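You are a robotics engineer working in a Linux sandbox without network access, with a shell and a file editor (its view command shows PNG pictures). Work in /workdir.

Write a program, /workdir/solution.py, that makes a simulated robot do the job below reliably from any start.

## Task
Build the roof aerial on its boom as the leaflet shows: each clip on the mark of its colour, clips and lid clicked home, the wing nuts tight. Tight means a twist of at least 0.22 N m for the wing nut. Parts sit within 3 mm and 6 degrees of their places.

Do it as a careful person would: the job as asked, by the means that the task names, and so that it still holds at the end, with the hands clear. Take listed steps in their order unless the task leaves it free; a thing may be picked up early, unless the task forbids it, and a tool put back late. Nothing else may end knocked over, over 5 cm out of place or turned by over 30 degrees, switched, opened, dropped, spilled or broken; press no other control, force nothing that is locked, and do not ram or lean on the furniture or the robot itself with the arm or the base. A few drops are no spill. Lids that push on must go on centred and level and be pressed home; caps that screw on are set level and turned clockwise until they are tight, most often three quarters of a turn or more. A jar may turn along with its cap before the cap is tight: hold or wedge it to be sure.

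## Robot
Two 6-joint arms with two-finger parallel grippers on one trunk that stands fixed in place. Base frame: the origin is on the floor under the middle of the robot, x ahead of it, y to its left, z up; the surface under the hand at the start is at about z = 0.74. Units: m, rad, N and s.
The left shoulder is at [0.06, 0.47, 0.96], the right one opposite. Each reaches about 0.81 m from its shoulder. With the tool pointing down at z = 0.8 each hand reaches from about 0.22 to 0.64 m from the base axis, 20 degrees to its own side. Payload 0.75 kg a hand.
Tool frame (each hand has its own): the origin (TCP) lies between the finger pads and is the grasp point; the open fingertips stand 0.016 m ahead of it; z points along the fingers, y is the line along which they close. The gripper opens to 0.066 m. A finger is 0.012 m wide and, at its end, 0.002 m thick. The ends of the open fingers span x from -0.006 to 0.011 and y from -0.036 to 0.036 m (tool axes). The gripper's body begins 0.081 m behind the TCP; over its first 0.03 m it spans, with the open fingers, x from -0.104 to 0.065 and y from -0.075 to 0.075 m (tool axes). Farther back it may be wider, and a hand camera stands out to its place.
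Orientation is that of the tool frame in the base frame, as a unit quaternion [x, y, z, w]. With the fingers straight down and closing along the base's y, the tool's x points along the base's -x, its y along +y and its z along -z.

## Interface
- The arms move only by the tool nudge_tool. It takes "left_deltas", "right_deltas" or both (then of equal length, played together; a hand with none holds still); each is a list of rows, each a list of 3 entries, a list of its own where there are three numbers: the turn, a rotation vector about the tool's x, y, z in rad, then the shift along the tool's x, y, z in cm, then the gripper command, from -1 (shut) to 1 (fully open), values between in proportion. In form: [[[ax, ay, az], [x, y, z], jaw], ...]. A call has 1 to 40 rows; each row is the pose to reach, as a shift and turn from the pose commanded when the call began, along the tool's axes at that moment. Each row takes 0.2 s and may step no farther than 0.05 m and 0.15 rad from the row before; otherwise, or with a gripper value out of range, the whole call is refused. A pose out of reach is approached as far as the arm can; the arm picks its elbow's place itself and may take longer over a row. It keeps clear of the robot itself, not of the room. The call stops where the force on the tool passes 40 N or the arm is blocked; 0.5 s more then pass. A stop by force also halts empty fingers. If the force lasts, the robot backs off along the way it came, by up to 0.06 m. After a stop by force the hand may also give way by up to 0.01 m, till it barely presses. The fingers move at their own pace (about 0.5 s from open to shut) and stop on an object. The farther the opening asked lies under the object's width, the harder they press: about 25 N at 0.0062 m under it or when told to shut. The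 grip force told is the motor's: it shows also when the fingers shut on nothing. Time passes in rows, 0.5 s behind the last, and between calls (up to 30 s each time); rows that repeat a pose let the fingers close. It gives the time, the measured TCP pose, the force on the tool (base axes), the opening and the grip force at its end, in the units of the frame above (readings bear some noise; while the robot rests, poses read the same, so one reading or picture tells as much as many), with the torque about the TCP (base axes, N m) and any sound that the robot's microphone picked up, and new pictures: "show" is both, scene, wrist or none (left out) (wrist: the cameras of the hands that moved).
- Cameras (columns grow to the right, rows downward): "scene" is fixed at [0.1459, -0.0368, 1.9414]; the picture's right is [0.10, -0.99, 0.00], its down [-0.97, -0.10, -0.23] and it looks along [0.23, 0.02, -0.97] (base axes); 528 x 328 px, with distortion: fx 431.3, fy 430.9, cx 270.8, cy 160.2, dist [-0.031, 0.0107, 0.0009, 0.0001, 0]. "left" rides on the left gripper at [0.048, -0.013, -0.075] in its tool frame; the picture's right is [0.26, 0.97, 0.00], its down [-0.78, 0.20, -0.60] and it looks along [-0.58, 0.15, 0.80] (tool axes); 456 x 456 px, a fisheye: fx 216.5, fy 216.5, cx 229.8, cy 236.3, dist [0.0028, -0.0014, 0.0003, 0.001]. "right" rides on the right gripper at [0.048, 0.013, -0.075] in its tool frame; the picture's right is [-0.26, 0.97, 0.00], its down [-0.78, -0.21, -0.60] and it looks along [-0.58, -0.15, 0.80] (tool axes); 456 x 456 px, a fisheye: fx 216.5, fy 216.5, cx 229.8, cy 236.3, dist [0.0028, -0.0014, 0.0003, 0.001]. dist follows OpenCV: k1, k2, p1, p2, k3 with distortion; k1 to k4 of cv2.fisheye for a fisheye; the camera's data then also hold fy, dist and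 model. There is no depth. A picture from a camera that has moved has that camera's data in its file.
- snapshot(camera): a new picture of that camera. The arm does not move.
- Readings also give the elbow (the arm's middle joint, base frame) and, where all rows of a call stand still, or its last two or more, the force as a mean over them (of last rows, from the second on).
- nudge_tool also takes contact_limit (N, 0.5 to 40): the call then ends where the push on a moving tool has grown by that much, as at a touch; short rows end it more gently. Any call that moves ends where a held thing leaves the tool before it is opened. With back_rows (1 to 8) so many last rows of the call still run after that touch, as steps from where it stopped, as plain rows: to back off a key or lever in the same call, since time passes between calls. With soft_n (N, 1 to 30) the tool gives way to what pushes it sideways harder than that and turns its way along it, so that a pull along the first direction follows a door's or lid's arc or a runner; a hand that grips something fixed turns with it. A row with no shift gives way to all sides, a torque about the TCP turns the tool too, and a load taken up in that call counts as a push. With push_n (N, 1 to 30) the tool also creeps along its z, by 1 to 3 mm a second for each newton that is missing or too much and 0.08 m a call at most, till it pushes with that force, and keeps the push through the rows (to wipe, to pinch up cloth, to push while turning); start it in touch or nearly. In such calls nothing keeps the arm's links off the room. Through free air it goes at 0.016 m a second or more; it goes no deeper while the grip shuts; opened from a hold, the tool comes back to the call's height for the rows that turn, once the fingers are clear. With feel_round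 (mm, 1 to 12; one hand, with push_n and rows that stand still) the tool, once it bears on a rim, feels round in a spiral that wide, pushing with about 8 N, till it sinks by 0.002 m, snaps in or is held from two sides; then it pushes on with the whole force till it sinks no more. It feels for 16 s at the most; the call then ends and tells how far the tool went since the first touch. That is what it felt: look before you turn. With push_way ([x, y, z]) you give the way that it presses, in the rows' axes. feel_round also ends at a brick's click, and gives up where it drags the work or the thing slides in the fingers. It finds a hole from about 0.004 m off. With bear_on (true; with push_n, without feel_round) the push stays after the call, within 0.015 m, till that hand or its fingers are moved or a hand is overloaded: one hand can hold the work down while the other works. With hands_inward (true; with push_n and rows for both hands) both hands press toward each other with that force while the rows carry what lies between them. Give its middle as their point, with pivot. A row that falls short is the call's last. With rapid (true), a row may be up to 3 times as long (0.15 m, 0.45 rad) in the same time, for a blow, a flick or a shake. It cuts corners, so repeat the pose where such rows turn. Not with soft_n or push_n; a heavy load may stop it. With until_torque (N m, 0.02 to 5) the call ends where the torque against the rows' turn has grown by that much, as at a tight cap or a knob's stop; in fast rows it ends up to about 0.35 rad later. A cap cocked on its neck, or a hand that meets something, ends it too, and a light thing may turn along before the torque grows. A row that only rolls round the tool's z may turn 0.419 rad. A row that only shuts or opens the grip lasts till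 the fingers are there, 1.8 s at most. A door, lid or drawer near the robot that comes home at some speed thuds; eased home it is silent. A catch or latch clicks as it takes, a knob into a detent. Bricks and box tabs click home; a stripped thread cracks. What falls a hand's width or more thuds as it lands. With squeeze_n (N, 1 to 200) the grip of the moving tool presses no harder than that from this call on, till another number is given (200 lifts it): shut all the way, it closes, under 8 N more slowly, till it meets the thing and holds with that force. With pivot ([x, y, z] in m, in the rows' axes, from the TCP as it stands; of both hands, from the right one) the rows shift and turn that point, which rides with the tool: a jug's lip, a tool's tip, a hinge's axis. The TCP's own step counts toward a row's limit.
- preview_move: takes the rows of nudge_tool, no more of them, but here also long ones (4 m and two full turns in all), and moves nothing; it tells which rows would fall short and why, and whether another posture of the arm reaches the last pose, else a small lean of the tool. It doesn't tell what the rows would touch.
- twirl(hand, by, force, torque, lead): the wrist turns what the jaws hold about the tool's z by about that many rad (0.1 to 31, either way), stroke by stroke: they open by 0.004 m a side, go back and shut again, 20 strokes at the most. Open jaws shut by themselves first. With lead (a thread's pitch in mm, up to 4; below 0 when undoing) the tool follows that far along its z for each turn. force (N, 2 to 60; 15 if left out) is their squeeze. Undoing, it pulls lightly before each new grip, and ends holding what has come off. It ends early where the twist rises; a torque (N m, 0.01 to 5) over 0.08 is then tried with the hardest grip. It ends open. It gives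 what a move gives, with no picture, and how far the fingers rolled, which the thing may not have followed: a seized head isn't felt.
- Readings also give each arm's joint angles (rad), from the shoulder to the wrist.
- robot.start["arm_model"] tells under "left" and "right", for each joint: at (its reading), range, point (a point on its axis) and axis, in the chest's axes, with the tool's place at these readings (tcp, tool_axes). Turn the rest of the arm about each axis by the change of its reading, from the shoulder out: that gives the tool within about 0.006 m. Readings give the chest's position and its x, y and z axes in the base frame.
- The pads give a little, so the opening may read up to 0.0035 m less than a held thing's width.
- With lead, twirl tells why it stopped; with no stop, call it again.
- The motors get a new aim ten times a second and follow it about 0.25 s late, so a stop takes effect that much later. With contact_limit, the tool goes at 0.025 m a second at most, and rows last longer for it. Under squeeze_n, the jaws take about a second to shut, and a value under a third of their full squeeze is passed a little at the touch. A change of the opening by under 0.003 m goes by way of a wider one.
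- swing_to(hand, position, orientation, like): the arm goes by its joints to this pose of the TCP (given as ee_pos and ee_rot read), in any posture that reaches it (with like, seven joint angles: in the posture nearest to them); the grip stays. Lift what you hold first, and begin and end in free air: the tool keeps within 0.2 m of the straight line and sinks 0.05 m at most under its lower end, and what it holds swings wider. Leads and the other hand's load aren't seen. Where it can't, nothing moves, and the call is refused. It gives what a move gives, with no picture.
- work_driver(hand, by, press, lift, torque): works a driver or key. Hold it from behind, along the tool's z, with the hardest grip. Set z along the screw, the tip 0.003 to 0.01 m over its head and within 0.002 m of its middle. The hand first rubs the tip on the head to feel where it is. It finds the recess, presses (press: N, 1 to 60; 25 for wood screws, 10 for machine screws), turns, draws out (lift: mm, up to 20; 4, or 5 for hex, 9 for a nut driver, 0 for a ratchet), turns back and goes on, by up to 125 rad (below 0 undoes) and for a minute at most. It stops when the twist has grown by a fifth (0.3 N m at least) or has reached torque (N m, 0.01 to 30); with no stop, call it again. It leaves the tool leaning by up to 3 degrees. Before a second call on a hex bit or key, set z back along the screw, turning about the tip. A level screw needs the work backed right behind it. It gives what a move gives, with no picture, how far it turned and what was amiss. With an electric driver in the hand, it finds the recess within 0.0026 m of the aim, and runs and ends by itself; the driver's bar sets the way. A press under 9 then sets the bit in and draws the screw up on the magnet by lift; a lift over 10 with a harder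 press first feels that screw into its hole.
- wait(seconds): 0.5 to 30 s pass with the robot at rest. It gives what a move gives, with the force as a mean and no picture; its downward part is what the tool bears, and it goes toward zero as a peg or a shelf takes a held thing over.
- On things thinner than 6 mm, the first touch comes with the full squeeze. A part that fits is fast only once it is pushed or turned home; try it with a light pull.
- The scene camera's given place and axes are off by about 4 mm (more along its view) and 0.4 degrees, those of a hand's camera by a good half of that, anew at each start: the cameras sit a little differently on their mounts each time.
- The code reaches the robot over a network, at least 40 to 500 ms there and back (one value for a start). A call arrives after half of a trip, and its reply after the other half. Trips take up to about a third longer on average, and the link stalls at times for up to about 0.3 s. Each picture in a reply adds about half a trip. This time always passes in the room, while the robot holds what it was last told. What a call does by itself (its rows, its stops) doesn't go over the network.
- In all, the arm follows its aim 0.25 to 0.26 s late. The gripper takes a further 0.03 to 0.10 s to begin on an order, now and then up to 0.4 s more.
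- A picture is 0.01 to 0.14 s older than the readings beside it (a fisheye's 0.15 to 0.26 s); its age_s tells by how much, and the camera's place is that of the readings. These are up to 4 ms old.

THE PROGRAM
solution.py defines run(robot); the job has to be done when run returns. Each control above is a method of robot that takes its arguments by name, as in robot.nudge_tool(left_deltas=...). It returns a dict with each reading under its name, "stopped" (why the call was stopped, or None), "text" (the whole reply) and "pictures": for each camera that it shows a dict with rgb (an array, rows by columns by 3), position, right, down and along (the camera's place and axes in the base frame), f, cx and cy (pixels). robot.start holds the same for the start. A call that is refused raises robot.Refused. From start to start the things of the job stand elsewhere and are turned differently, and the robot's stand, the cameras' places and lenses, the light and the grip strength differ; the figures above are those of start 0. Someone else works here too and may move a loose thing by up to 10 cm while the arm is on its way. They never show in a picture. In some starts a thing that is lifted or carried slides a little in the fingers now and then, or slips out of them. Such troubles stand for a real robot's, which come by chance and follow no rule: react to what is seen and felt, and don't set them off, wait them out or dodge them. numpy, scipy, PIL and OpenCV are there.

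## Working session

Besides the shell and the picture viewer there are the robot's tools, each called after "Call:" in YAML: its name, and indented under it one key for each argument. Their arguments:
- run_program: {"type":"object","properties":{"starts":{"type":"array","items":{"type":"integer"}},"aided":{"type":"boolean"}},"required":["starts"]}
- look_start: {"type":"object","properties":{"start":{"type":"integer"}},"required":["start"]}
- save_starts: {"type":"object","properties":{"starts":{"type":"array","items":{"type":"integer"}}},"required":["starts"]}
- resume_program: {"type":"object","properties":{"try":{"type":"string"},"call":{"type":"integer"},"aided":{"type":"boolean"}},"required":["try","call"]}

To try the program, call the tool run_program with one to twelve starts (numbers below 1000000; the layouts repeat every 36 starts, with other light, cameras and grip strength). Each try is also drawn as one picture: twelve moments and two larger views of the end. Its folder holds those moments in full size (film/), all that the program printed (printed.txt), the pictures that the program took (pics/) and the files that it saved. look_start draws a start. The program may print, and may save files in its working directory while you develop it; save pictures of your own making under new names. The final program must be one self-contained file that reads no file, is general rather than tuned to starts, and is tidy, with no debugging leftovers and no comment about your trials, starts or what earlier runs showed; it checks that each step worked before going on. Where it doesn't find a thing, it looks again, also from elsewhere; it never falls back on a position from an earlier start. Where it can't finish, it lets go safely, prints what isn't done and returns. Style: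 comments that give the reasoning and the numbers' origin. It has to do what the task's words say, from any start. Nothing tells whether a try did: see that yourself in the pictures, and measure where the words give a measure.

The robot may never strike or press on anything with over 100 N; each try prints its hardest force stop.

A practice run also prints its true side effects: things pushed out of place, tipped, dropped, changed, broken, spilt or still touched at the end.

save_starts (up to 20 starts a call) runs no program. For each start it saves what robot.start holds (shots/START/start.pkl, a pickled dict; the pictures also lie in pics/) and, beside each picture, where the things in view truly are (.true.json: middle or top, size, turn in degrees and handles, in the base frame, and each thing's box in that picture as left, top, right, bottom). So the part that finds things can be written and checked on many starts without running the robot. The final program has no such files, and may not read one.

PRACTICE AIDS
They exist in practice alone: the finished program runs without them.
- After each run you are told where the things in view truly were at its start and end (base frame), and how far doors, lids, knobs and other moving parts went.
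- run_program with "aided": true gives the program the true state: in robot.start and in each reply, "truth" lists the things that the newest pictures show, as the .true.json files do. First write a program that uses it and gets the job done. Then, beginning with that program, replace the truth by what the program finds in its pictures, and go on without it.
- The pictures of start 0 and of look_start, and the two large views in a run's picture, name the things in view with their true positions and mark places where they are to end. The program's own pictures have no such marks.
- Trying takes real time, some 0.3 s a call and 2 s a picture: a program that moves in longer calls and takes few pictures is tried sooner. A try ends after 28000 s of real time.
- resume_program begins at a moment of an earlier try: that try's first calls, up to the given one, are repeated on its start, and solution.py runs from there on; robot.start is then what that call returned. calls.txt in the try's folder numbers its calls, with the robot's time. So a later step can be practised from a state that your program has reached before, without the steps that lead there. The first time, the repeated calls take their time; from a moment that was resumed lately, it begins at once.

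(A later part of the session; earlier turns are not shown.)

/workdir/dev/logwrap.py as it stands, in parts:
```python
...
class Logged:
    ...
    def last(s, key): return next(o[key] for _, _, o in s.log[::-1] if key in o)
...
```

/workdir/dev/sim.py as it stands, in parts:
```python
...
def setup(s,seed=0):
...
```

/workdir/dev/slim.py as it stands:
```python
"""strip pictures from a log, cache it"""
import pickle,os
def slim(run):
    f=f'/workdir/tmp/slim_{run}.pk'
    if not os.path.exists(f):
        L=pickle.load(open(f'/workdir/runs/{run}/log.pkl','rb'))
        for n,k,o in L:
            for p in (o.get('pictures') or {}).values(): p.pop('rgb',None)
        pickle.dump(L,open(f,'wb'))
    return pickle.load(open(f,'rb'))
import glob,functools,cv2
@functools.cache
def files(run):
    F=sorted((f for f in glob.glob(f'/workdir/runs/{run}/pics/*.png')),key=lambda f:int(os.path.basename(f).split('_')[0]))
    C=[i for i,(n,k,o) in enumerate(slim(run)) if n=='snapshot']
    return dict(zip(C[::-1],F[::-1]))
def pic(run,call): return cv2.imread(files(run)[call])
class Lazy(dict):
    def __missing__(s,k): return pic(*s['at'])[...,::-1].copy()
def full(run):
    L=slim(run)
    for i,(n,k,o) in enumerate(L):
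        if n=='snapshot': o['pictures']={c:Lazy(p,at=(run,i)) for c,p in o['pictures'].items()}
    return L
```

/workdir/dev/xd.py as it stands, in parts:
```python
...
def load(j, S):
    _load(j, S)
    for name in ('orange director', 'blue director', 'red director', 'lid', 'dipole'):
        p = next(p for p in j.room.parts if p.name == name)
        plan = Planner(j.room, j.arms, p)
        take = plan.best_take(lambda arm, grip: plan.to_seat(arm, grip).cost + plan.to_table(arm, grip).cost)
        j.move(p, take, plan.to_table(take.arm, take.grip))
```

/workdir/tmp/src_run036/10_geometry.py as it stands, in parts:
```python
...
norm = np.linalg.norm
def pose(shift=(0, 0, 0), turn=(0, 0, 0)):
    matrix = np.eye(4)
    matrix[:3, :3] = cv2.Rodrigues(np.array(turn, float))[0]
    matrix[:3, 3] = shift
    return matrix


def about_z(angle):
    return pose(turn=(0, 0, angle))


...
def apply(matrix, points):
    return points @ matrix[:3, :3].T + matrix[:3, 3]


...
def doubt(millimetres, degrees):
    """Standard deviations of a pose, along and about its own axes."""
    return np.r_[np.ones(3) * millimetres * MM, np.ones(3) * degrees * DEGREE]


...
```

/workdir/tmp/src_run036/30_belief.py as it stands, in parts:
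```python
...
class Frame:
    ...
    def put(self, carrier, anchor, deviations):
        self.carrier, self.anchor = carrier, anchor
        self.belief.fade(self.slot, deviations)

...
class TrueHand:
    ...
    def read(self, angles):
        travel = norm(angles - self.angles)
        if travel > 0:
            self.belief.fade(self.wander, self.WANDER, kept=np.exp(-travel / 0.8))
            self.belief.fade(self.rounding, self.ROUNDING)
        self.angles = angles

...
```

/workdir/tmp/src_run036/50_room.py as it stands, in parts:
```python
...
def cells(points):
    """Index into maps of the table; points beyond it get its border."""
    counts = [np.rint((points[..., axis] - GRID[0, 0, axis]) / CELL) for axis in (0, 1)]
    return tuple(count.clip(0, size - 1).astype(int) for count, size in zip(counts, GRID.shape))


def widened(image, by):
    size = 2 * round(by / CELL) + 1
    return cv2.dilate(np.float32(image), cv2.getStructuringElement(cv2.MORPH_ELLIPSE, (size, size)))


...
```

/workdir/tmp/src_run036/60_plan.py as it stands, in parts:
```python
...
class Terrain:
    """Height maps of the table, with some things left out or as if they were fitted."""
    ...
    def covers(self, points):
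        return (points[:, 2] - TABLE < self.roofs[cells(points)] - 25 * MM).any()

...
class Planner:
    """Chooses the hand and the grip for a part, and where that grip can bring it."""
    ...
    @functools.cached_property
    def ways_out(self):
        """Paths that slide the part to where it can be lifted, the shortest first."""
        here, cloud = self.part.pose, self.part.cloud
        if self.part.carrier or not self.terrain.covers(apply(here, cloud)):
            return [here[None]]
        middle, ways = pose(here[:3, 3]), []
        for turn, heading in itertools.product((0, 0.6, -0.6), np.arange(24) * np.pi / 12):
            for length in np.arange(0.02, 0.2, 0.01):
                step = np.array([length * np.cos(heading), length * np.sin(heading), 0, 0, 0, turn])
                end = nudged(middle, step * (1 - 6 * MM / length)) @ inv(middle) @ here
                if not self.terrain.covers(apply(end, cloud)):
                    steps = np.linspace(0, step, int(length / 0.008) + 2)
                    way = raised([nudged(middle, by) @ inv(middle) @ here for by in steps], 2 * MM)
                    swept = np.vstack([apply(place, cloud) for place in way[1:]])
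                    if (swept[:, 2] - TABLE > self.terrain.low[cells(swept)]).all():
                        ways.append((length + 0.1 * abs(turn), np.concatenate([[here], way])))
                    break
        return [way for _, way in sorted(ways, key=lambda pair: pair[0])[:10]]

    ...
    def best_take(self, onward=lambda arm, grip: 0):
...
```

View /workdir/tmp/b.png

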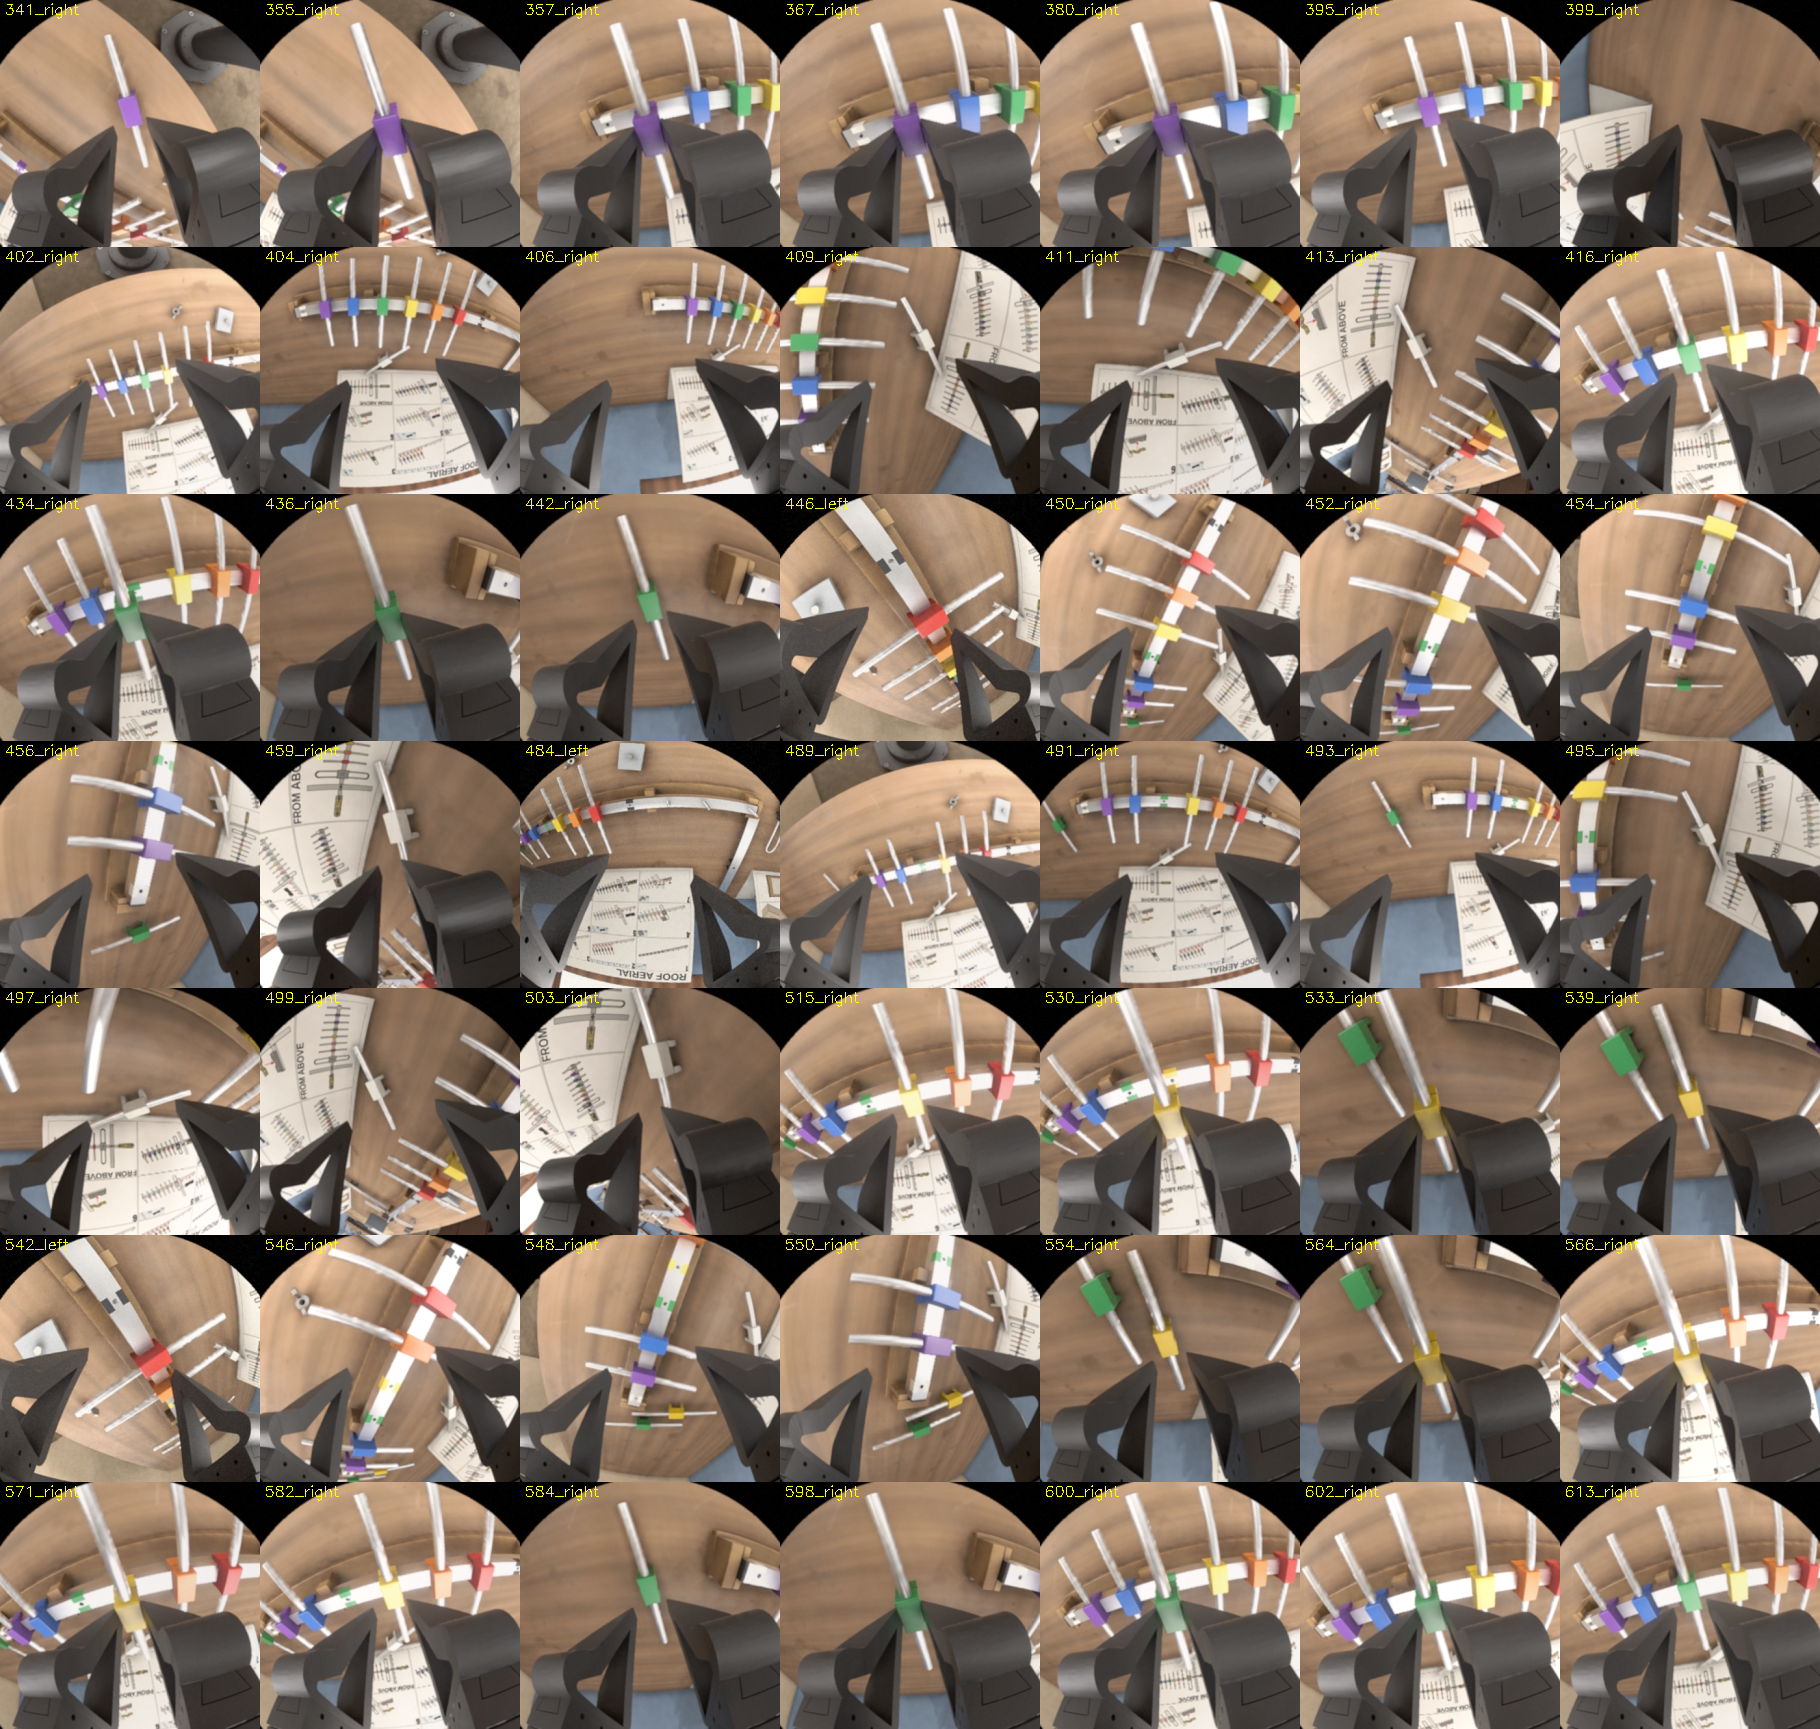

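View /workdir/tmp/a.png

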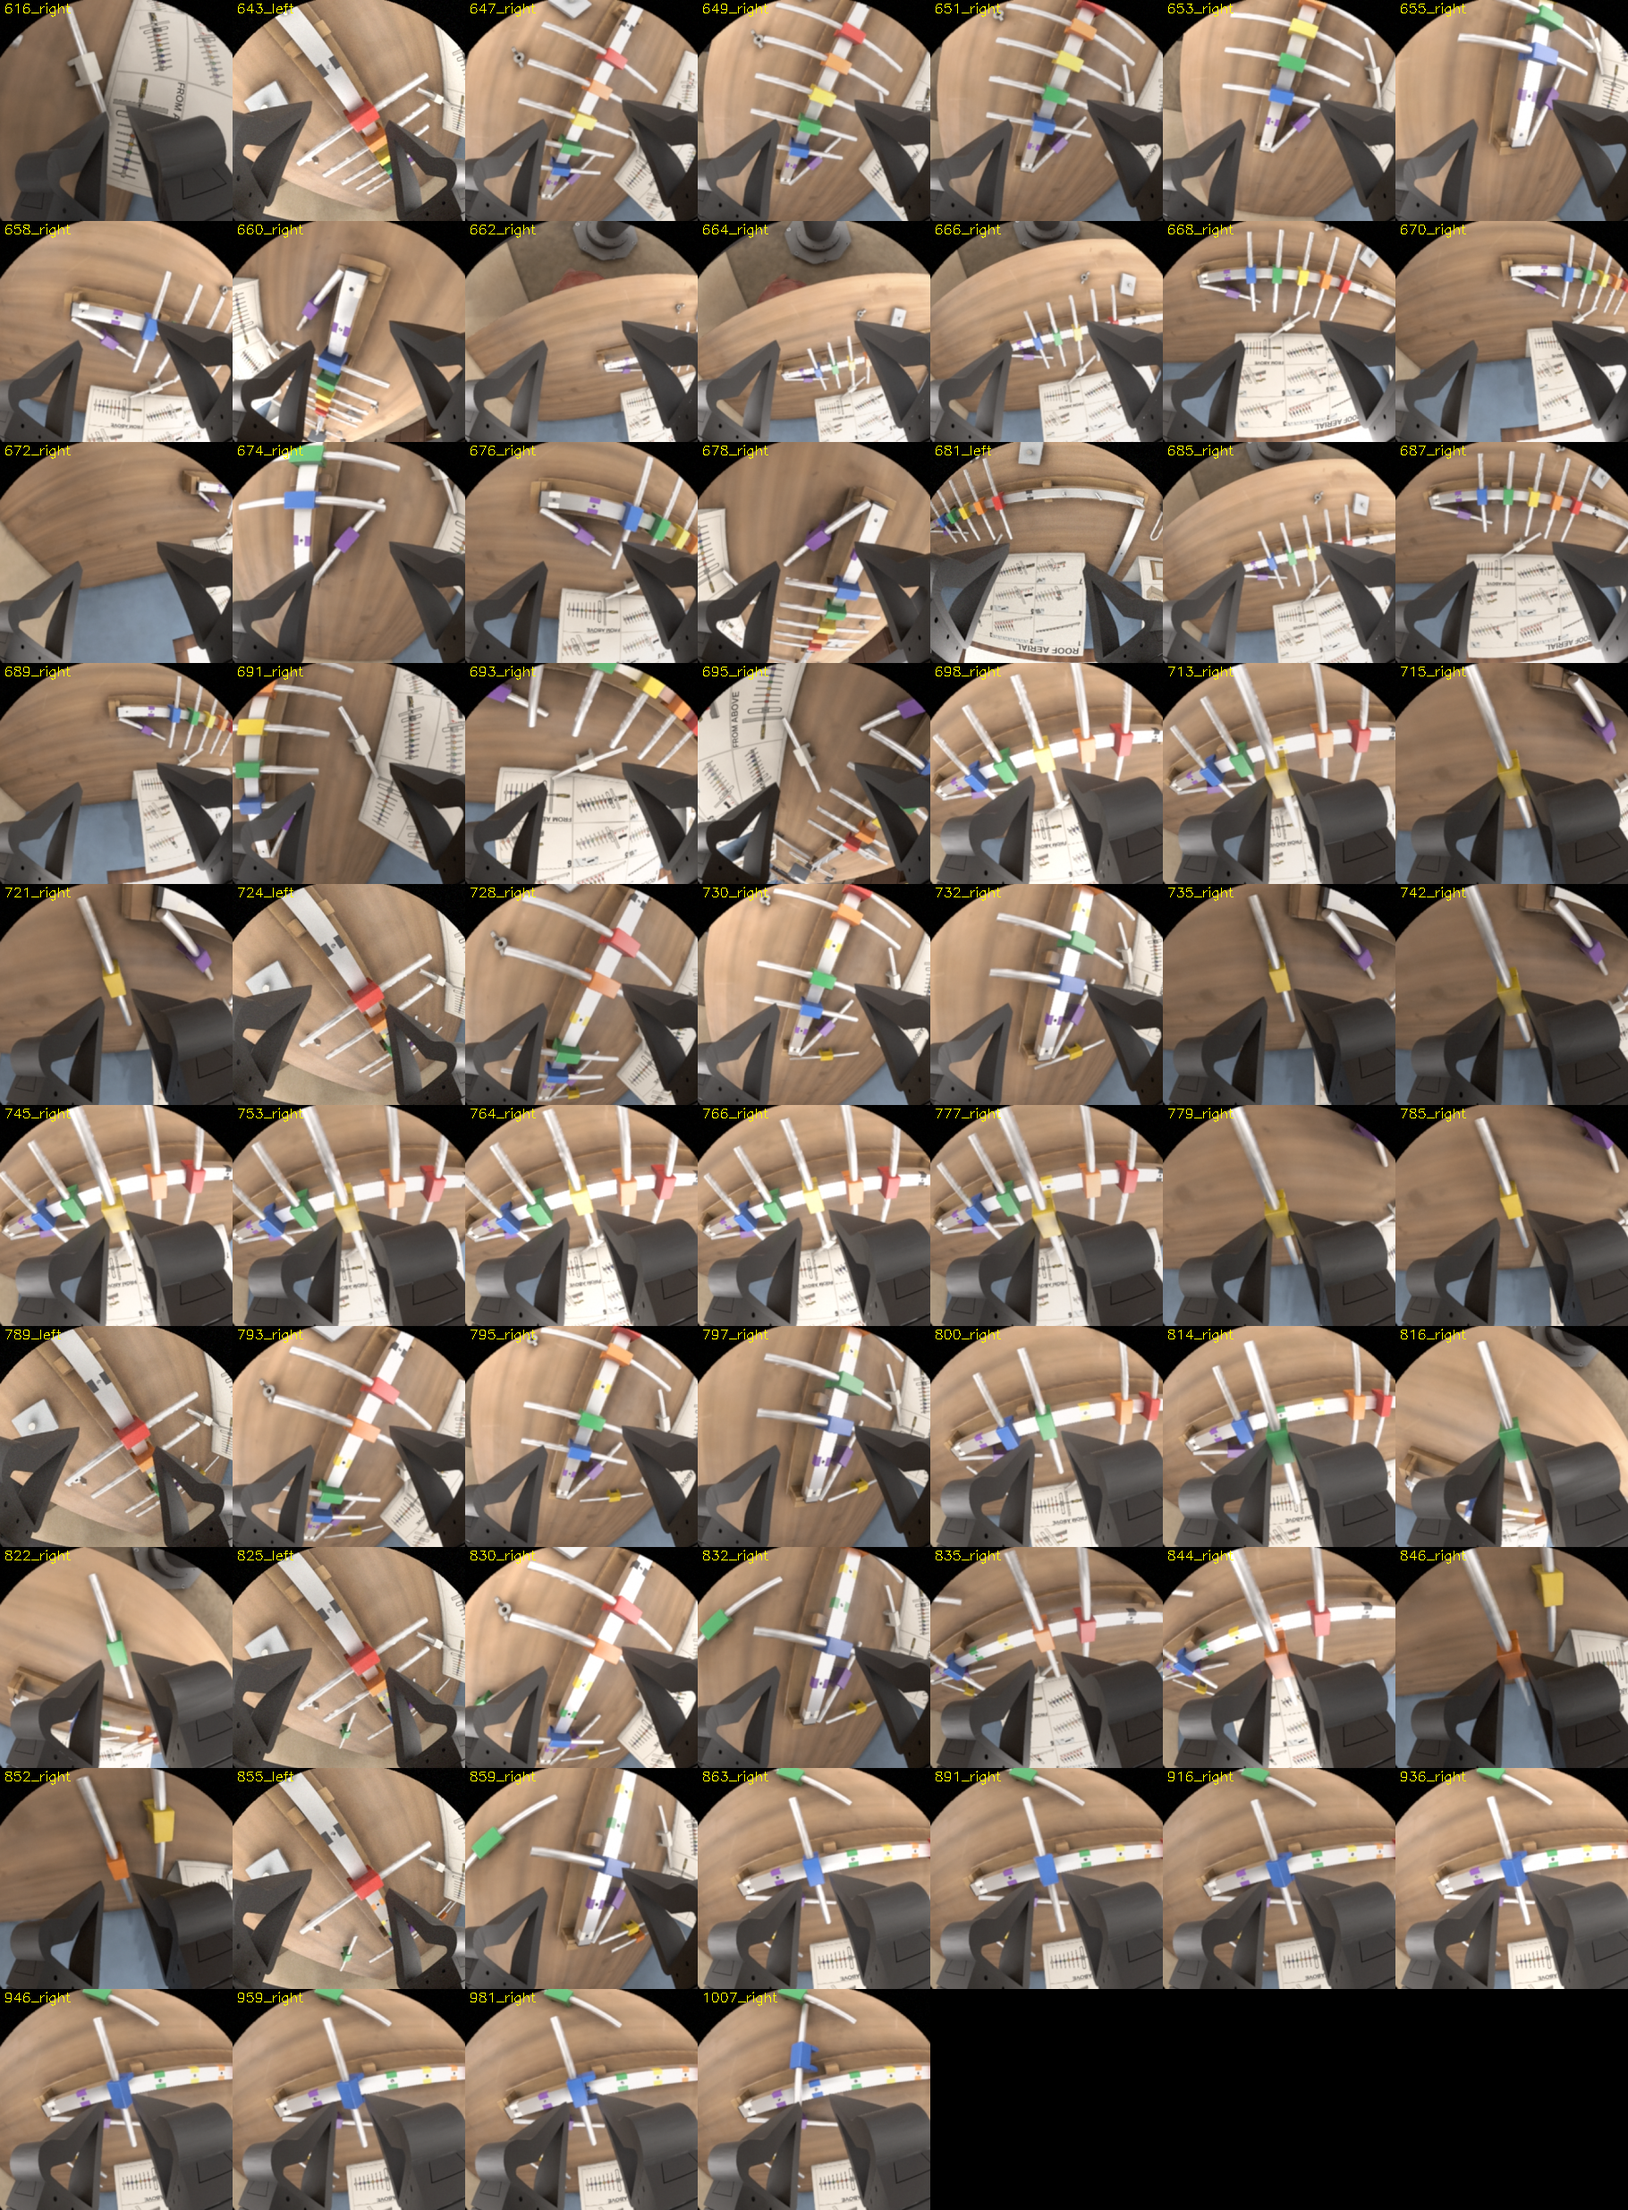

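```bash
cd /workdir; cat dev/sim.py; cat dev/xe.py; ls -t dev | head -8; ls -t tmp | head -20; cat dev/$(ls -t dev | grep -E '^t2[0-9]' | head -1)
```

```text
"""Ideal kinematic dry run of the planner on true layouts."""
from rp import *
import os
def layout(s):
    f=f'/workdir/tmp/truth{s}.pk'
    if os.path.exists(f): return pickle.load(open(f,'rb'))
    return truth0(s)
class Fake:
    def __init__(s): s.start=pickle.load(open('/workdir/shots/0/start.pkl','rb'))
def follow(a,W,pace=0):
    if np.isnan(W).any(): raise Setback('out of reach')
    a.angles=np.array(W[-1]);a.hand.read(a.angles)
def set_opening(a,o): a.asked_opening=min(o,.066);a.opening=a.asked_opening or a.grip.width
Arm.follow=follow;Arm.set_opening=set_opening
Arm.lower=lambda a,f:a.slide(raised(a.hand.pose,.01-f))
def seek(j,p):
    up=p.pose[2,:3];ax=int(abs(up[0])>abs(up[1]));a=5*round(np.degrees(np.arctan2(-up[0] if ax else up[1],up[2]))/5);q=p.pose@inv(p.leaning(ax,a));q[2,3]=TABLE;r=p.tips_to(ax,a);p.lay(q@p.leaning(ax,r));p.found=True;OUT.append('(%d:%d>%d)'%(ax,a,r))
Job.seek=seek
Job.look=lambda *a:True;Arm.ease=lambda *a,**k:0
def press(j,p,s): j.arm.lower(p.hover+.01);j.arm.clicked=True;return True
Job.press=press
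Job.screw=lambda j,n:0
OUT=[]
_route=Terrain.route
def route(t,a,g):
    r=_route(t,a,g);W=[a.angles]+r;P=np.array([a.hand.pose_at(q) for x,y in zip(W,W[1:]) for q in np.linspace(x,y,int(norm((x-y)*SWEEP)/.005)+2)])
    h=t.hits_hand(P,a.opening,0)
    if a.held:h|=t.hits(P@a.held.local,a.held.cloud,0)
    if h.any(): OUT.append('ROUTEHIT%s/%d'%(np.flatnonzero(h)[[0,-1]],len(h)))
    return r
Terrain.route=route
_move=Job.move
def move(j,p,take,ch):
    OUT.append('%s:%s%d%s%s'%(p.name[:3] if 'nut' not in p.name else 'n'+p.name[-1],take.arm.name[0].upper(),round(np.degrees(np.arccos(-take.grip.pose[2,2]))),'' if take.grip.firm else 'w%d'%round(take.grip.width*1e3),'s%d'%len(take.way_out) if len(take.way_out) else ''));_move(j,p,take,ch)
    if not p.fitted: OUT[-1]+='>'
Job.move=move
def setup(s,seed=0):
    T=[t for t in layout(s) if 'size' in t];job=Job(Fake());room=job.room
    b=[t for t in T if 'boom' in t['name']]
    if not b: return None
    bx,by=b[0]['centre'][:2];rest=list(T)
    for th in [room.boom]+room.parts:
        t=next((t for t in rest if t['name'].endswith(th.name.rstrip(' 123'))),None)
        if t: rest.remove(t);p=true_pose(t);p[2,3]=TABLE;th.put(None,p,doubt(1,1));th.found=True
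        else: th.fitted=th.found=True
    cov=np.ones(GRID.shape[:2],np.float32);L=[t for t in T if 'leaf' in t['name'] and t['centre'][1]<by+.3]
    def rect(c,yaw,x0,x1,hy): q=(GRID-c)@about_z(yaw)[:2,:2];return (q[...,0]>x0)&(q[...,0]<x1)&(abs(q[...,1])<hy)
    if L: m=rect(L[0]['centre'][:2],np.radians(L[0]['yaw']+90),-.0775,1,.21)
    else:
        tk=room.taken(.012);m=next(m for dx in (.16,.175,.19,.21,.25,.3) for dy in (0,.03,-.03,.06,-.06,.09) if not((m:=rect((bx+dx,by+dy),0,0,1,.21))&tk).any())
    cov[m|rect((bx+.274,by+.58),0,-.0775,1,.21)|rect((bx,by+.66),0,-.047,.1,.08)|(GRID[...,0]>bx+.36)]=0
    for p in room.parts:p.found=not p.fitted
    solution.plan_view=lambda *a:cov;room.chart([]);room.parts=[p for p in room.parts if p.found];job.survey=lambda:None
    for a in job.arms:a.follow([a.hand.angles_for(parking(a))])
    if seed:
        rng=np.random.default_rng(seed)
        for p in rng.permutation([p for p in room.parts if p.found])[:5]:
            free=(widened(Terrain(room,[p]).tall,.008)==0)&room.bench
            for _ in range(30):
                a=rng.uniform(0,7);q=pose(rng.uniform(.04,.1)*np.array([np.cos(a),np.sin(a),0]))@p.pose@about_z(rng.normal(0,.4))
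                if free[cells(apply(q,p.cloud))].all() and min(norm(q[:2,3]-shoulder(h)[:2]) for h in HANDS)<.72: p.put(None,q,doubt(1,1));break
    return job
if __name__=='__main__':
    for s in map(int,sys.argv[1:]):
        job=setup(s%36,s//36);OUT.clear();t0=time.time()
        if not job: continue
        try: job.build();r='ok'
        except (DeadEnd,Setback) as e: r='FAIL %s'%e
        print(s,r,'%ds'%(time.time()-t0),len(OUT),' '.join(o for o in OUT if os.environ.get('V') or o[-2:] not in('L0','R0')),flush=True)


_init = Job.__init__
def patched(j, robot):
    L = pickle.load(open('/workdir/runs/043_start111/log.pkl', 'rb'))
    first = robot.start
    robot.start = L[0][2]; robot.log[0][2].setdefault('clock', 0)
    robot.truth += [next(t for n, k, o in L for t in o.get('truth') or [] if 'boom' in t['name'])]
    _init(j, robot)
    load(j, pickle.load(open('/workdir/runs/043_start111/state991.pk', 'rb')))
    for a in j.arms: a.take_readings(first); a.hand.read(a.angles); a.asked_opening = a.opening
    n2, n3 = j.room.parts[-2:]
    n3.put(j.room.boom, n3.seats[0], SEAT_PLAY['thread']); n3.fitted = True
    n2.lay(pose((0.528, 0.02, TABLE))); n2.fitted = n2.found = False
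Job.__init__ = patched
Job.survey = lambda j: None
xe.py
xd.py
trace.py
t27.py
t26.py
late.py
last.py
t25.py
a.png
b.png
sheet.py
final_045.py
slim_042_start75.pk
slim_041_start75.pk
slim_039_start75.pk
slim_040_start75.pk
o1.txt
slim_038_start75.pk
final_036.py
src_run036
sv_035_start76.pk
sv_034_start68.pk
rm_024_start37.pk
rm_all.txt
slim_023_start36.pk
slim_023_start37.pk
rm_024_start41.pk
rm_024_start46.pk
"""dry run with a part put under the aerial"""
from sim import *
def unseat(j,p): p.fitted=False; OUT.append('OFF')
Job.unseat=unseat
run=sys.argv[1]; n=int(sys.argv[2]); name=sys.argv[3]; rng=np.random.default_rng(1)
for x,y in eval(sys.argv[4]):
    job=Job(Replay(run)); load(job,pickle.load(open(f'/workdir/runs/{run}/state{n}.pk','rb'))); job.survey=lambda:0
    room=job.room; part=next(p for p in room.parts if p.name==name)
    part.lay(room.boom.pose@pose((x*MM,y*MM,0),(0,0,rng.uniform(0,np.pi)))); OUT.clear(); t0=time.time()
    job.steps=job.steps[:int(sys.argv[5])]
    try: job.build();r='ok'
    except (DeadEnd,Setback) as e: r='FAIL %s'%e
    print(x,y,r,'%ds'%(time.time()-t0),' '.join(OUT),flush=True)
```

```bash
cd /workdir; for d in runs/0[2-4]*; do n=$(grep -c -E "has moved|not where it was" $d/printed.txt 2>/dev/null); c=$(wc -l < $d/calls.txt); [ "$c" -gt 600 ] && echo -n "$(basename $d | sed s/start//):$n "; done; echo; cat runs/0[2-4]*/printed.txt | grep -E "^Trying" | sed -E 's/(red|orange|yellow|green|blue|purple|white) //; s/nut [123]/nut/' | cut -c1-70 | sort | uniq -c | sort -rn | head -30; ls runs/043_start111 | head -50 | tr '\n' ' '
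```

```text
021_37:3 021_51:0 024_37:0 024_41:0 024_44:0 024_46:0 024_51:0 024_52:1 024_54:1 025_38:1 025_40:1 025_47:0 025_48:1 025_53:2 025_54:2 027_49:0 027_56:0 027_58:0 027_60:0 027_64:0 027_66:3 027_69:0 029_58:0 030_66:1 030_72:0 030_75:0 030_78:0 030_79:0 030_81:1 030_86:2 031_86:1 031_91:0 031_93:1 031_95:0 031_97:0 031_98:0 031_99:0 032_86:0 034_65:0 034_67:2 034_68:3 034_70:0 034_71:1 034_83:0 034_89:1 035_73:0 035_74:0 035_76:0 035_77:1 035_80:1 035_82:1 035_90:1 036_108:0 036_109:0 036_110:0 036_111:1 036_112:0 036_113:0 036_114:0 043_111:0 043_112:1 043_115:2 043_116:0 043_117:1 043_118:1 043_119:1 044_111:0 045_120:0 045_121:0 045_122:2 045_123:0 045_124:0 045_125:0 045_126:3 
     23 Trying the director again: it does not go home.
     17 Trying the director again: it is not where it was.
     12 Trying the dipole again: it is not where it was.
     11 Trying the wing nut again: it has slid in the fingers.
     10 Trying the wing nut again: it slipped out of the fingers.
      8 Trying the wing nut again: row 1 steps farther than a row can; nothing
      7 Trying the wing nut again: it is not seen in the hand.
      7 Trying the reflector again: it does not go home.
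      7 Trying the director again: it has moved.
      6 Trying the wing nut again: it has moved.
      6 Trying the director again: the fingers missed it.
      6 Trying the dipole again: it slipped out of the fingers.
      5 Trying the saddle again: it slipped out of the fingers.
      5 Trying the saddle again: it does not go home.
      5 Trying the reflector again: it has slid in the fingers.
      5 Trying the lid again: it has moved.
      4 Trying the strap again: it slipped out of the fingers.
      4 Trying the director again: it slipped out of the fingers.
      4 Trying the director again: it does not come off.
      3 Trying the wing nut again: it does not go home.
      3 Trying the lid again: it is not where it was.
      2 Trying the wing nut again: stopped in row 3 (left hand): the force on 
      2 Trying the wing nut again: it is not where it was.
      2 Trying the strap again: it is not where it was.
      1 Trying the wing nut again: the fingers missed its hub.
      1 Trying the wing nut again: stopped in row 4 (left hand): the arm was b
      1 Trying the wing nut again: stopped in row 2 (left hand): the arm was b
      1 Trying the wing nut again: it is no longer on its stud.
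      1 Trying the wing nut again: it does not sit right.
      1 Trying the strap again: the fingers missed it.
calls.txt film film.png log.pkl pics printed.txt solution.py state105.pk state132.pk state154.pk state185.pk state203.pk state232.pk state249.pk state286.pk state311.pk state345.pk state35.pk state390.pk state426.pk state461.pk state493.pk state528.pk state566.pk state582.pk state621.pk state655.pk state70.pk state815.pk state991.pk trace.txt 
```

```bash
cd /workdir/dev; cat rp.py | head -40; cat > t28.py <<'E'
"""true displacements in logged runs"""
import glob,pickle,numpy as np,os
for d in sorted(glob.glob('/workdir/runs/0[34]*')):
    p=d+'/printed.txt'
    if not os.path.exists(d+'/log.pkl') or os.path.getsize(d+'/log.pkl')>3e7 or not any(k in open(p).read() for k in ('has moved','not where')): continue
    L=pickle.load(open(d+'/log.pkl','rb')); last={}; shut=0
    for i,(n,k,o) in enumerate(L):
        for h in('left','right'):
            if k.get(h+'_deltas') and k[h+'_deltas'][-1][2]<-.99: shut=i
        if not o.get('pictures'): continue
        for t in o.get('truth') or []:
            if t['name']=='wing nut' or 'yaw' not in t: continue
            c=np.array(t['centre']); 
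            if t['name'] in last:
                j,u,held=last[t['name']]; dd=np.linalg.norm(c-u['centre'])
                near=min(np.linalg.norm(np.subtract(L[m][2].get(h+'_ee_pos',(9,9,9)),u['centre'])) for m in range(j,i+1) for h in('left','right') if 1)
                gr=any(L[m][1].get(h+'_deltas') and L[m][1][h+'_deltas'][-1][2]<-.99 and np.linalg.norm(np.subtract(L[m][2][h+'_ee_pos'],u['centre']))<.08 for m in range(j,i+1) for h in('left','right'))
                if dd>.015 and not gr and u['centre'][2]<.76: print(d[-12:],t['name'][:14],u['centre'][:2],t['centre'][:2],'d %.0f'%(dd*1e3),'turn',t['yaw']-u['yaw'],'reach %.2f'%min(np.hypot(c[0]-.06,c[1]-s) for s in(.47,-.47)))
            last[t['name']]=(i,t,0)
E
timeout 100 python t28.py
```

```text
import os;os.environ['OPENBLAS_NUM_THREADS']='1'
import sys,json;sys.path[:0]=[os.environ.get('SOL','/workdir'),'/workdir/dev']
import solution
from solution import *
from slim import full,slim
from cam import things as truth0
class Replay:
    class Refused(Exception): pass
    def __init__(s,run): s.L=full(run);s.start=s.L[0][2];s.i=0
    def __getattr__(s,name):
        def f(**kw):
            s.i+=1;assert s.L[s.i][0]==name,(s.i,name,s.L[s.i][0]);return s.L[s.i][2]
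        return f
def err(th,T):
    c=[true_pose(t) for t in T if th.name.rstrip(' 123') in t['name']];d=min((step_between(p,th.pose) for p in c),key=lambda d:norm(d[:3]))
    return np.r_[min(((th.pose-p)[:2,3] for p in c),key=norm)*1e3,(d[5]/DEGREE+90)%180-90]
def draw(view,fits,k=2,roi=None):
    im=cv2.resize((255*(np.clip(view.rgb[...,::-1],0,255)/255.)**.7).astype(np.uint8),None,fx=k,fy=k,interpolation=cv2.INTER_CUBIC)
    for f in fits:
        if hasattr(f,'outline'):
            for x,y in f.outline.pixels(f.place): cv2.circle(im,(int(((x+.5)*k-.5)*8),int(((y+.5)*k-.5)*8)),5,(0,255,0) if f.good else (0,0,255),-1,cv2.LINE_AA,3)
    return im if roi is None else im[roi[1]*k:roi[3]*k,roi[0]*k:roi[2]*k]
def sheet(ims,cols,name='a.png'):
    ims=list(ims)
    while len(ims)%cols: ims.append(np.zeros_like(ims[0]))
    cv2.imwrite('/workdir/tmp/'+name,np.vstack([np.hstack(ims[i:i+cols]) for i in range(0,len(ims),cols)]))
/030_start66 yellow directo [0.71, -0.185] [0.636, -0.182] d 74 turn 3.0 reach 0.64
/030_start81 red director [0.327, -0.001] [0.322, -0.039] d 38 turn 1.0 reach 0.50
/030_start86 flat reflector [0.684, 0.307] [0.684, 0.305] d 39 turn 1.0 reach 0.65
/031_start86 white director [0.634, -0.194] [0.665, -0.253] d 67 turn 3.0 reach 0.64
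/034_start67 folded dipole [0.498, 0.493] [0.448, 0.514] d 54 turn -2.0 reach 0.39
/034_start68 blue director [0.661, -0.464] [0.604, -0.481] d 59 turn -4.0 reach 0.54
/034_start89 yellow directo [0.678, -0.3] [0.632, -0.325] d 52 turn 4.0 reach 0.59
/035_start77 mast strap [0.393, 0.554] [0.428, 0.487] d 76 turn 2.0 reach 0.37
/035_start80 blue director [0.587, -0.201] [0.593, -0.295] d 94 turn 0.0 reach 0.56
/035_start82 blue director [0.696, -0.407] [0.72, -0.35] d 62 turn 2.0 reach 0.67
/035_start82 blue director [0.72, -0.35] [0.73, -0.323] d 29 turn 1.0 reach 0.69
/035_start90 red director [0.366, -0.016] [0.357, 0.013] d 30 turn 1.0 reach 0.55
043_start112 blue director [0.695, -0.312] [0.625, -0.377] d 96 turn 6.0 reach 0.57
043_start117 red director [0.306, -0.03] [0.325, 0.035] d 68 turn 360.0 reach 0.51
```

```bash
cd /workdir/dev; cat > mc.py <<'E'
"""Monte Carlo: the due part is displaced; how hard is it then to take?"""
from sim import *
def stage(job,k):
    for i,p in enumerate(job.room.parts):
        if not hasattr(p,'home'): p.home=p.pose
        p.fitted=i<k
        p.put(job.room.boom,p.seats[0],doubt(1,1)) if p.fitted else p.put(None,p.home,doubt(1,1))
    # what the aerial would shut in has been moved away before
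    t=Terrain(job.room,job.room.parts[k:])
    for p in job.room.parts: p.found=p.fitted or p is job.room.parts[k] or not t.covers(apply(p.pose,p.cloud))
if __name__=='__main__':
    R=[]
    for s in map(int,sys.argv[2:]):
        job=setup(s)
        if not job: continue
        room=job.room; rng=np.random.default_rng(s)
        for k,p in enumerate(room.parts):
            stage(job,k); P=Planner(room,job.arms,p); T=P.terrain
            if P.best_take().cost>2: continue
            free=widened(np.maximum(T.low,T.tall*(widened(Terrain(room,room.parts).tall,.002)>0)),.004)==0
            for _ in range(5):
                a=rng.uniform(0,2*np.pi);q=pose(rng.uniform(.03,.1)*np.array([np.cos(a),np.sin(a),0]))@p.home@about_z(rng.normal(0,.05))
                if not free[cells(apply(q,p.cloud))].all(): continue
                p.put(None,q,doubt(1,1)); P.__dict__.pop('ways_out',0); R.append((s,k,p.name,q,P.best_take().cost))
    pickle.dump(R,open(f'../tmp/mc{sys.argv[1]}.pk','wb'))
E
time (timeout 280 python mc.py 0 $(seq 0 2 35) & timeout 280 python mc.py 1 $(seq 1 2 35); wait)
python - <<'E'
import pickle,numpy as np,collections
R=sum((pickle.load(open(f'/workdir/tmp/mc{i}.pk','rb')) for i in(0,1)),[])
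C=collections.defaultdict(lambda:[0]*4)
for s,k,n,q,c in R: C[n.rstrip(' 123').split()[-1]][(c>2)*1+(c>3.5)*1+(c>99)*1]+=1
print(dict(C))
for s,k,n,q,c in R:
    if c>3.5: print(s,n[:10],q[:2,3].round(2),'%.1f r%.2f;'%(c,min(np.hypot(q[0,3]-.06,q[1,3]-y) for y in(.47,-.47))),end=' ')
E
```

```text
Traceback (most recent call last):
  File "/workdir/dev/mc.py", line 14, in <module>
    job=setup(s)
  File "/workdir/dev/sim.py", line 38, in setup
    T=[t for t in layout(s) if 'size' in t];job=Job(Fake());room=job.room
                  ~~~~~~^^^
  File "/workdir/dev/sim.py", line 6, in layout
    if os.path.exists(f): return pickle.load(open(f,'rb'))
                                 ^^^^^^
NameError: name 'pickle' is not defined. Did you forget to import 'pickle'?
Traceback (most recent call last):
  File "/workdir/dev/mc.py", line 14, in <module>
    job=setup(s)
  File "/workdir/dev/sim.py", line 38, in setup
    T=[t for t in layout(s) if 'size' in t];job=Job(Fake());room=job.room
                  ~~~~~~^^^
  File "/workdir/dev/sim.py", line 6, in layout
    if os.path.exists(f): return pickle.load(open(f,'rb'))
                                 ^^^^^^
NameError: name 'pickle' is not defined. Did you forget to import 'pickle'?

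real	0m0.706s
user	0m0.783s
sys	0m0.156s
Traceback (most recent call last):
  File "<stdin>", line 2, in <module>
  File "<stdin>", line 2, in <genexpr>
FileNotFoundError: [Errno 2] No such file or directory: '/workdir/tmp/mc0.pk'
```

```bash
cd /workdir/dev; sed -i 's/^import sys,json;/import sys,json,pickle,time;/' rp.py
cat > mcs.py <<'E'
import pickle,numpy as np,collections
R=sum((pickle.load(open(f'/workdir/tmp/mc{i}.pk','rb')) for i in(0,1)),[])
if __name__=='__main__':
    C=collections.defaultdict(lambda:[0]*4)
    for s,k,n,q,c in R: C[n.rstrip(' 123').split()[-1]][(c>2)*1+(c>3.5)*1+(c>99)*1]+=1
    print(dict(C))
    for s,k,n,q,c in R:
        if c>3.5: print(s,n[:10],q[:2,3].round(2),'%.1f r%.2f;'%(c,min(np.hypot(q[0,3]-.06,q[1,3]-y) for y in(.47,-.47))),end=' ')
E
time (timeout 200 python mc.py 0 $(seq 0 2 35) & timeout 200 python mc.py 1 $(seq 1 2 35); wait); python mcs.py
```

```text
Traceback (most recent call last):
  File "/workdir/dev/mc.py", line 14, in <module>
    job=setup(s)
  File "/workdir/dev/sim.py", line 44, in setup
    if t: rest.remove(t);p=true_pose(t);p[2,3]=TABLE;th.put(None,p,doubt(1,1));th.found=True
                           ^^^^^^^^^
NameError: name 'true_pose' is not defined. Did you mean: 'tool_pose'?
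Traceback (most recent call last):
  File "/workdir/dev/mc.py", line 14, in <module>
    job=setup(s)
  File "/workdir/dev/sim.py", line 44, in setup
    if t: rest.remove(t);p=true_pose(t);p[2,3]=TABLE;th.put(None,p,doubt(1,1));th.found=True
                           ^^^^^^^^^
NameError: name 'true_pose' is not defined. Did you mean: 'tool_pose'?

real	0m2.383s
user	0m3.736s
sys	0m0.741s
Traceback (most recent call last):
  File "/workdir/dev/mcs.py", line 2, in <module>
    R=sum((pickle.load(open(f'/workdir/tmp/mc{i}.pk','rb')) for i in(0,1)),[])
  File "/workdir/dev/mcs.py", line 2, in <genexpr>
    R=sum((pickle.load(open(f'/workdir/tmp/mc{i}.pk','rb')) for i in(0,1)),[])
                       ~~~~^^^^^^^^^^^^^^^^^^^^^^^^^^^^^^^
FileNotFoundError: [Errno 2] No such file or directory: '/workdir/tmp/mc0.pk'
```

```bash
cd /workdir/dev; grep '^def true_pose' logwrap.py >> rp.py
time (timeout 200 python mc.py 0 $(seq 0 2 35) & timeout 200 python mc.py 1 $(seq 1 2 35); wait); python mcs.py
```

```text
{'director': [908, 0, 0, 7], 'dipole': [63, 0, 0, 0], 'lid': [49, 0, 7, 2], 'saddle': [115, 2, 1, 2], 'reflector': [74, 1, 0, 0], 'strap': [115, 3, 1, 2], 'nut': [231, 5, 6, 28]}
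0 wing nut 2 [0.74 0.35] inf r0.69; 4 wing nut 1 [0.4  0.13] inf r0.48; 6 wing nut 1 [0.38 0.11] inf r0.48; 8 wing nut 1 [0.36 0.1 ] inf r0.47; 8 wing nut 1 [0.4  0.09] inf r0.51; 8 wing nut 1 [0.42 0.09] inf r0.52; 10 wing nut 1 [0.24 0.13] 4.0 r0.39; 10 wing nut 1 [0.35 0.09] inf r0.48; 12 saddle [0.23 0.53] inf r0.18; 14 wing nut 2 [0.49 0.03] inf r0.62; 16 wing nut 3 [0.34 0.12] inf r0.45; 16 wing nut 3 [0.34 0.08] inf r0.48; 16 wing nut 3 [0.29 0.12] inf r0.43; 16 wing nut 3 [0.32 0.1 ] inf r0.46; 18 yellow dir [ 0.78 -0.22] inf r0.76; 18 white dire [ 0.62 -0.06] inf r0.70; 22 lid [ 0.34 -0.07] 3.8 r0.49; 22 lid [ 0.34 -0.03] 7.7 r0.53; 22 lid [ 0.33 -0.02] 3.6 r0.53; 24 wing nut 2 [0.38 0.14] inf r0.46; 24 wing nut 3 [0.53 0.21] inf r0.54; 24 wing nut 3 [0.61 0.16] inf r0.63; 24 wing nut 3 [0.55 0.19] inf r0.57; 26 lid [ 0.36 -0.06] inf r0.51; 26 lid [ 0.37 -0.09] 7.9 r0.49; 26 lid [ 0.36 -0.05] inf r0.51; 26 wing nut 2 [0.54 0.09] inf r0.61; 26 wing nut 2 [0.54 0.09] inf r0.61; 32 yellow dir [ 0.82 -0.33] inf r0.77; 32 yellow dir [ 0.81 -0.3 ] inf r0.77; 32 wing nut 2 [0.48 0.04] inf r0.60; 34 strap [0.54 0.62] 4.6 r0.50; 34 wing nut 2 [0.28 0.18] 5.9 r0.36; 1 wing nut 2 [0.56 0.12] inf r0.61; 1 wing nut 2 [0.48 0.14] inf r0.53; 1 wing nut 3 [0.32 0.05] 7.1 r0.49; 5 lid [0.56 0.12] 8.0 r0.61; 5 saddle [0.25 0.62] 4.1 r0.24; 7 lid [0.38 0.03] 4.5 r0.54; 9 wing nut 2 [0.54 0.18] inf r0.57; 15 white dire [ 0.51 -0.1 ] inf r0.58; 17 wing nut 1 [0.34 0.17] 5.2 r0.41; 19 lid [0.34 0.07] 5.3 r0.49; 19 wing nut 3 [0.39 0.16] inf r0.45; 19 wing nut 3 [0.33 0.14] inf r0.43; 25 wing nut 1 [0.35 0.2 ] 6.6 r0.39; 27 saddle [0.5  0.62] inf r0.47; 27 wing nut 1 [0.62 0.14] inf r0.65; 27 wing nut 1 [0.61 0.2 ] inf r0.62; 29 yellow dir [ 0.79 -0.29] inf r0.75; 29 wing nut 1 [0.37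 0.11] 6.4 r0.48; 29 wing nut 1 [0.35 0.15] inf r0.43; 31 strap [0.59 0.25] inf r0.57; 31 strap [0.55 0.21] inf r0.55; 31 wing nut 1 [0.41 0.09] inf r0.52; 35 blue direc [ 0.82 -0.36] inf r0.77; 
real	2m13.476s
user	3m51.987s
sys	0m9.282s
```

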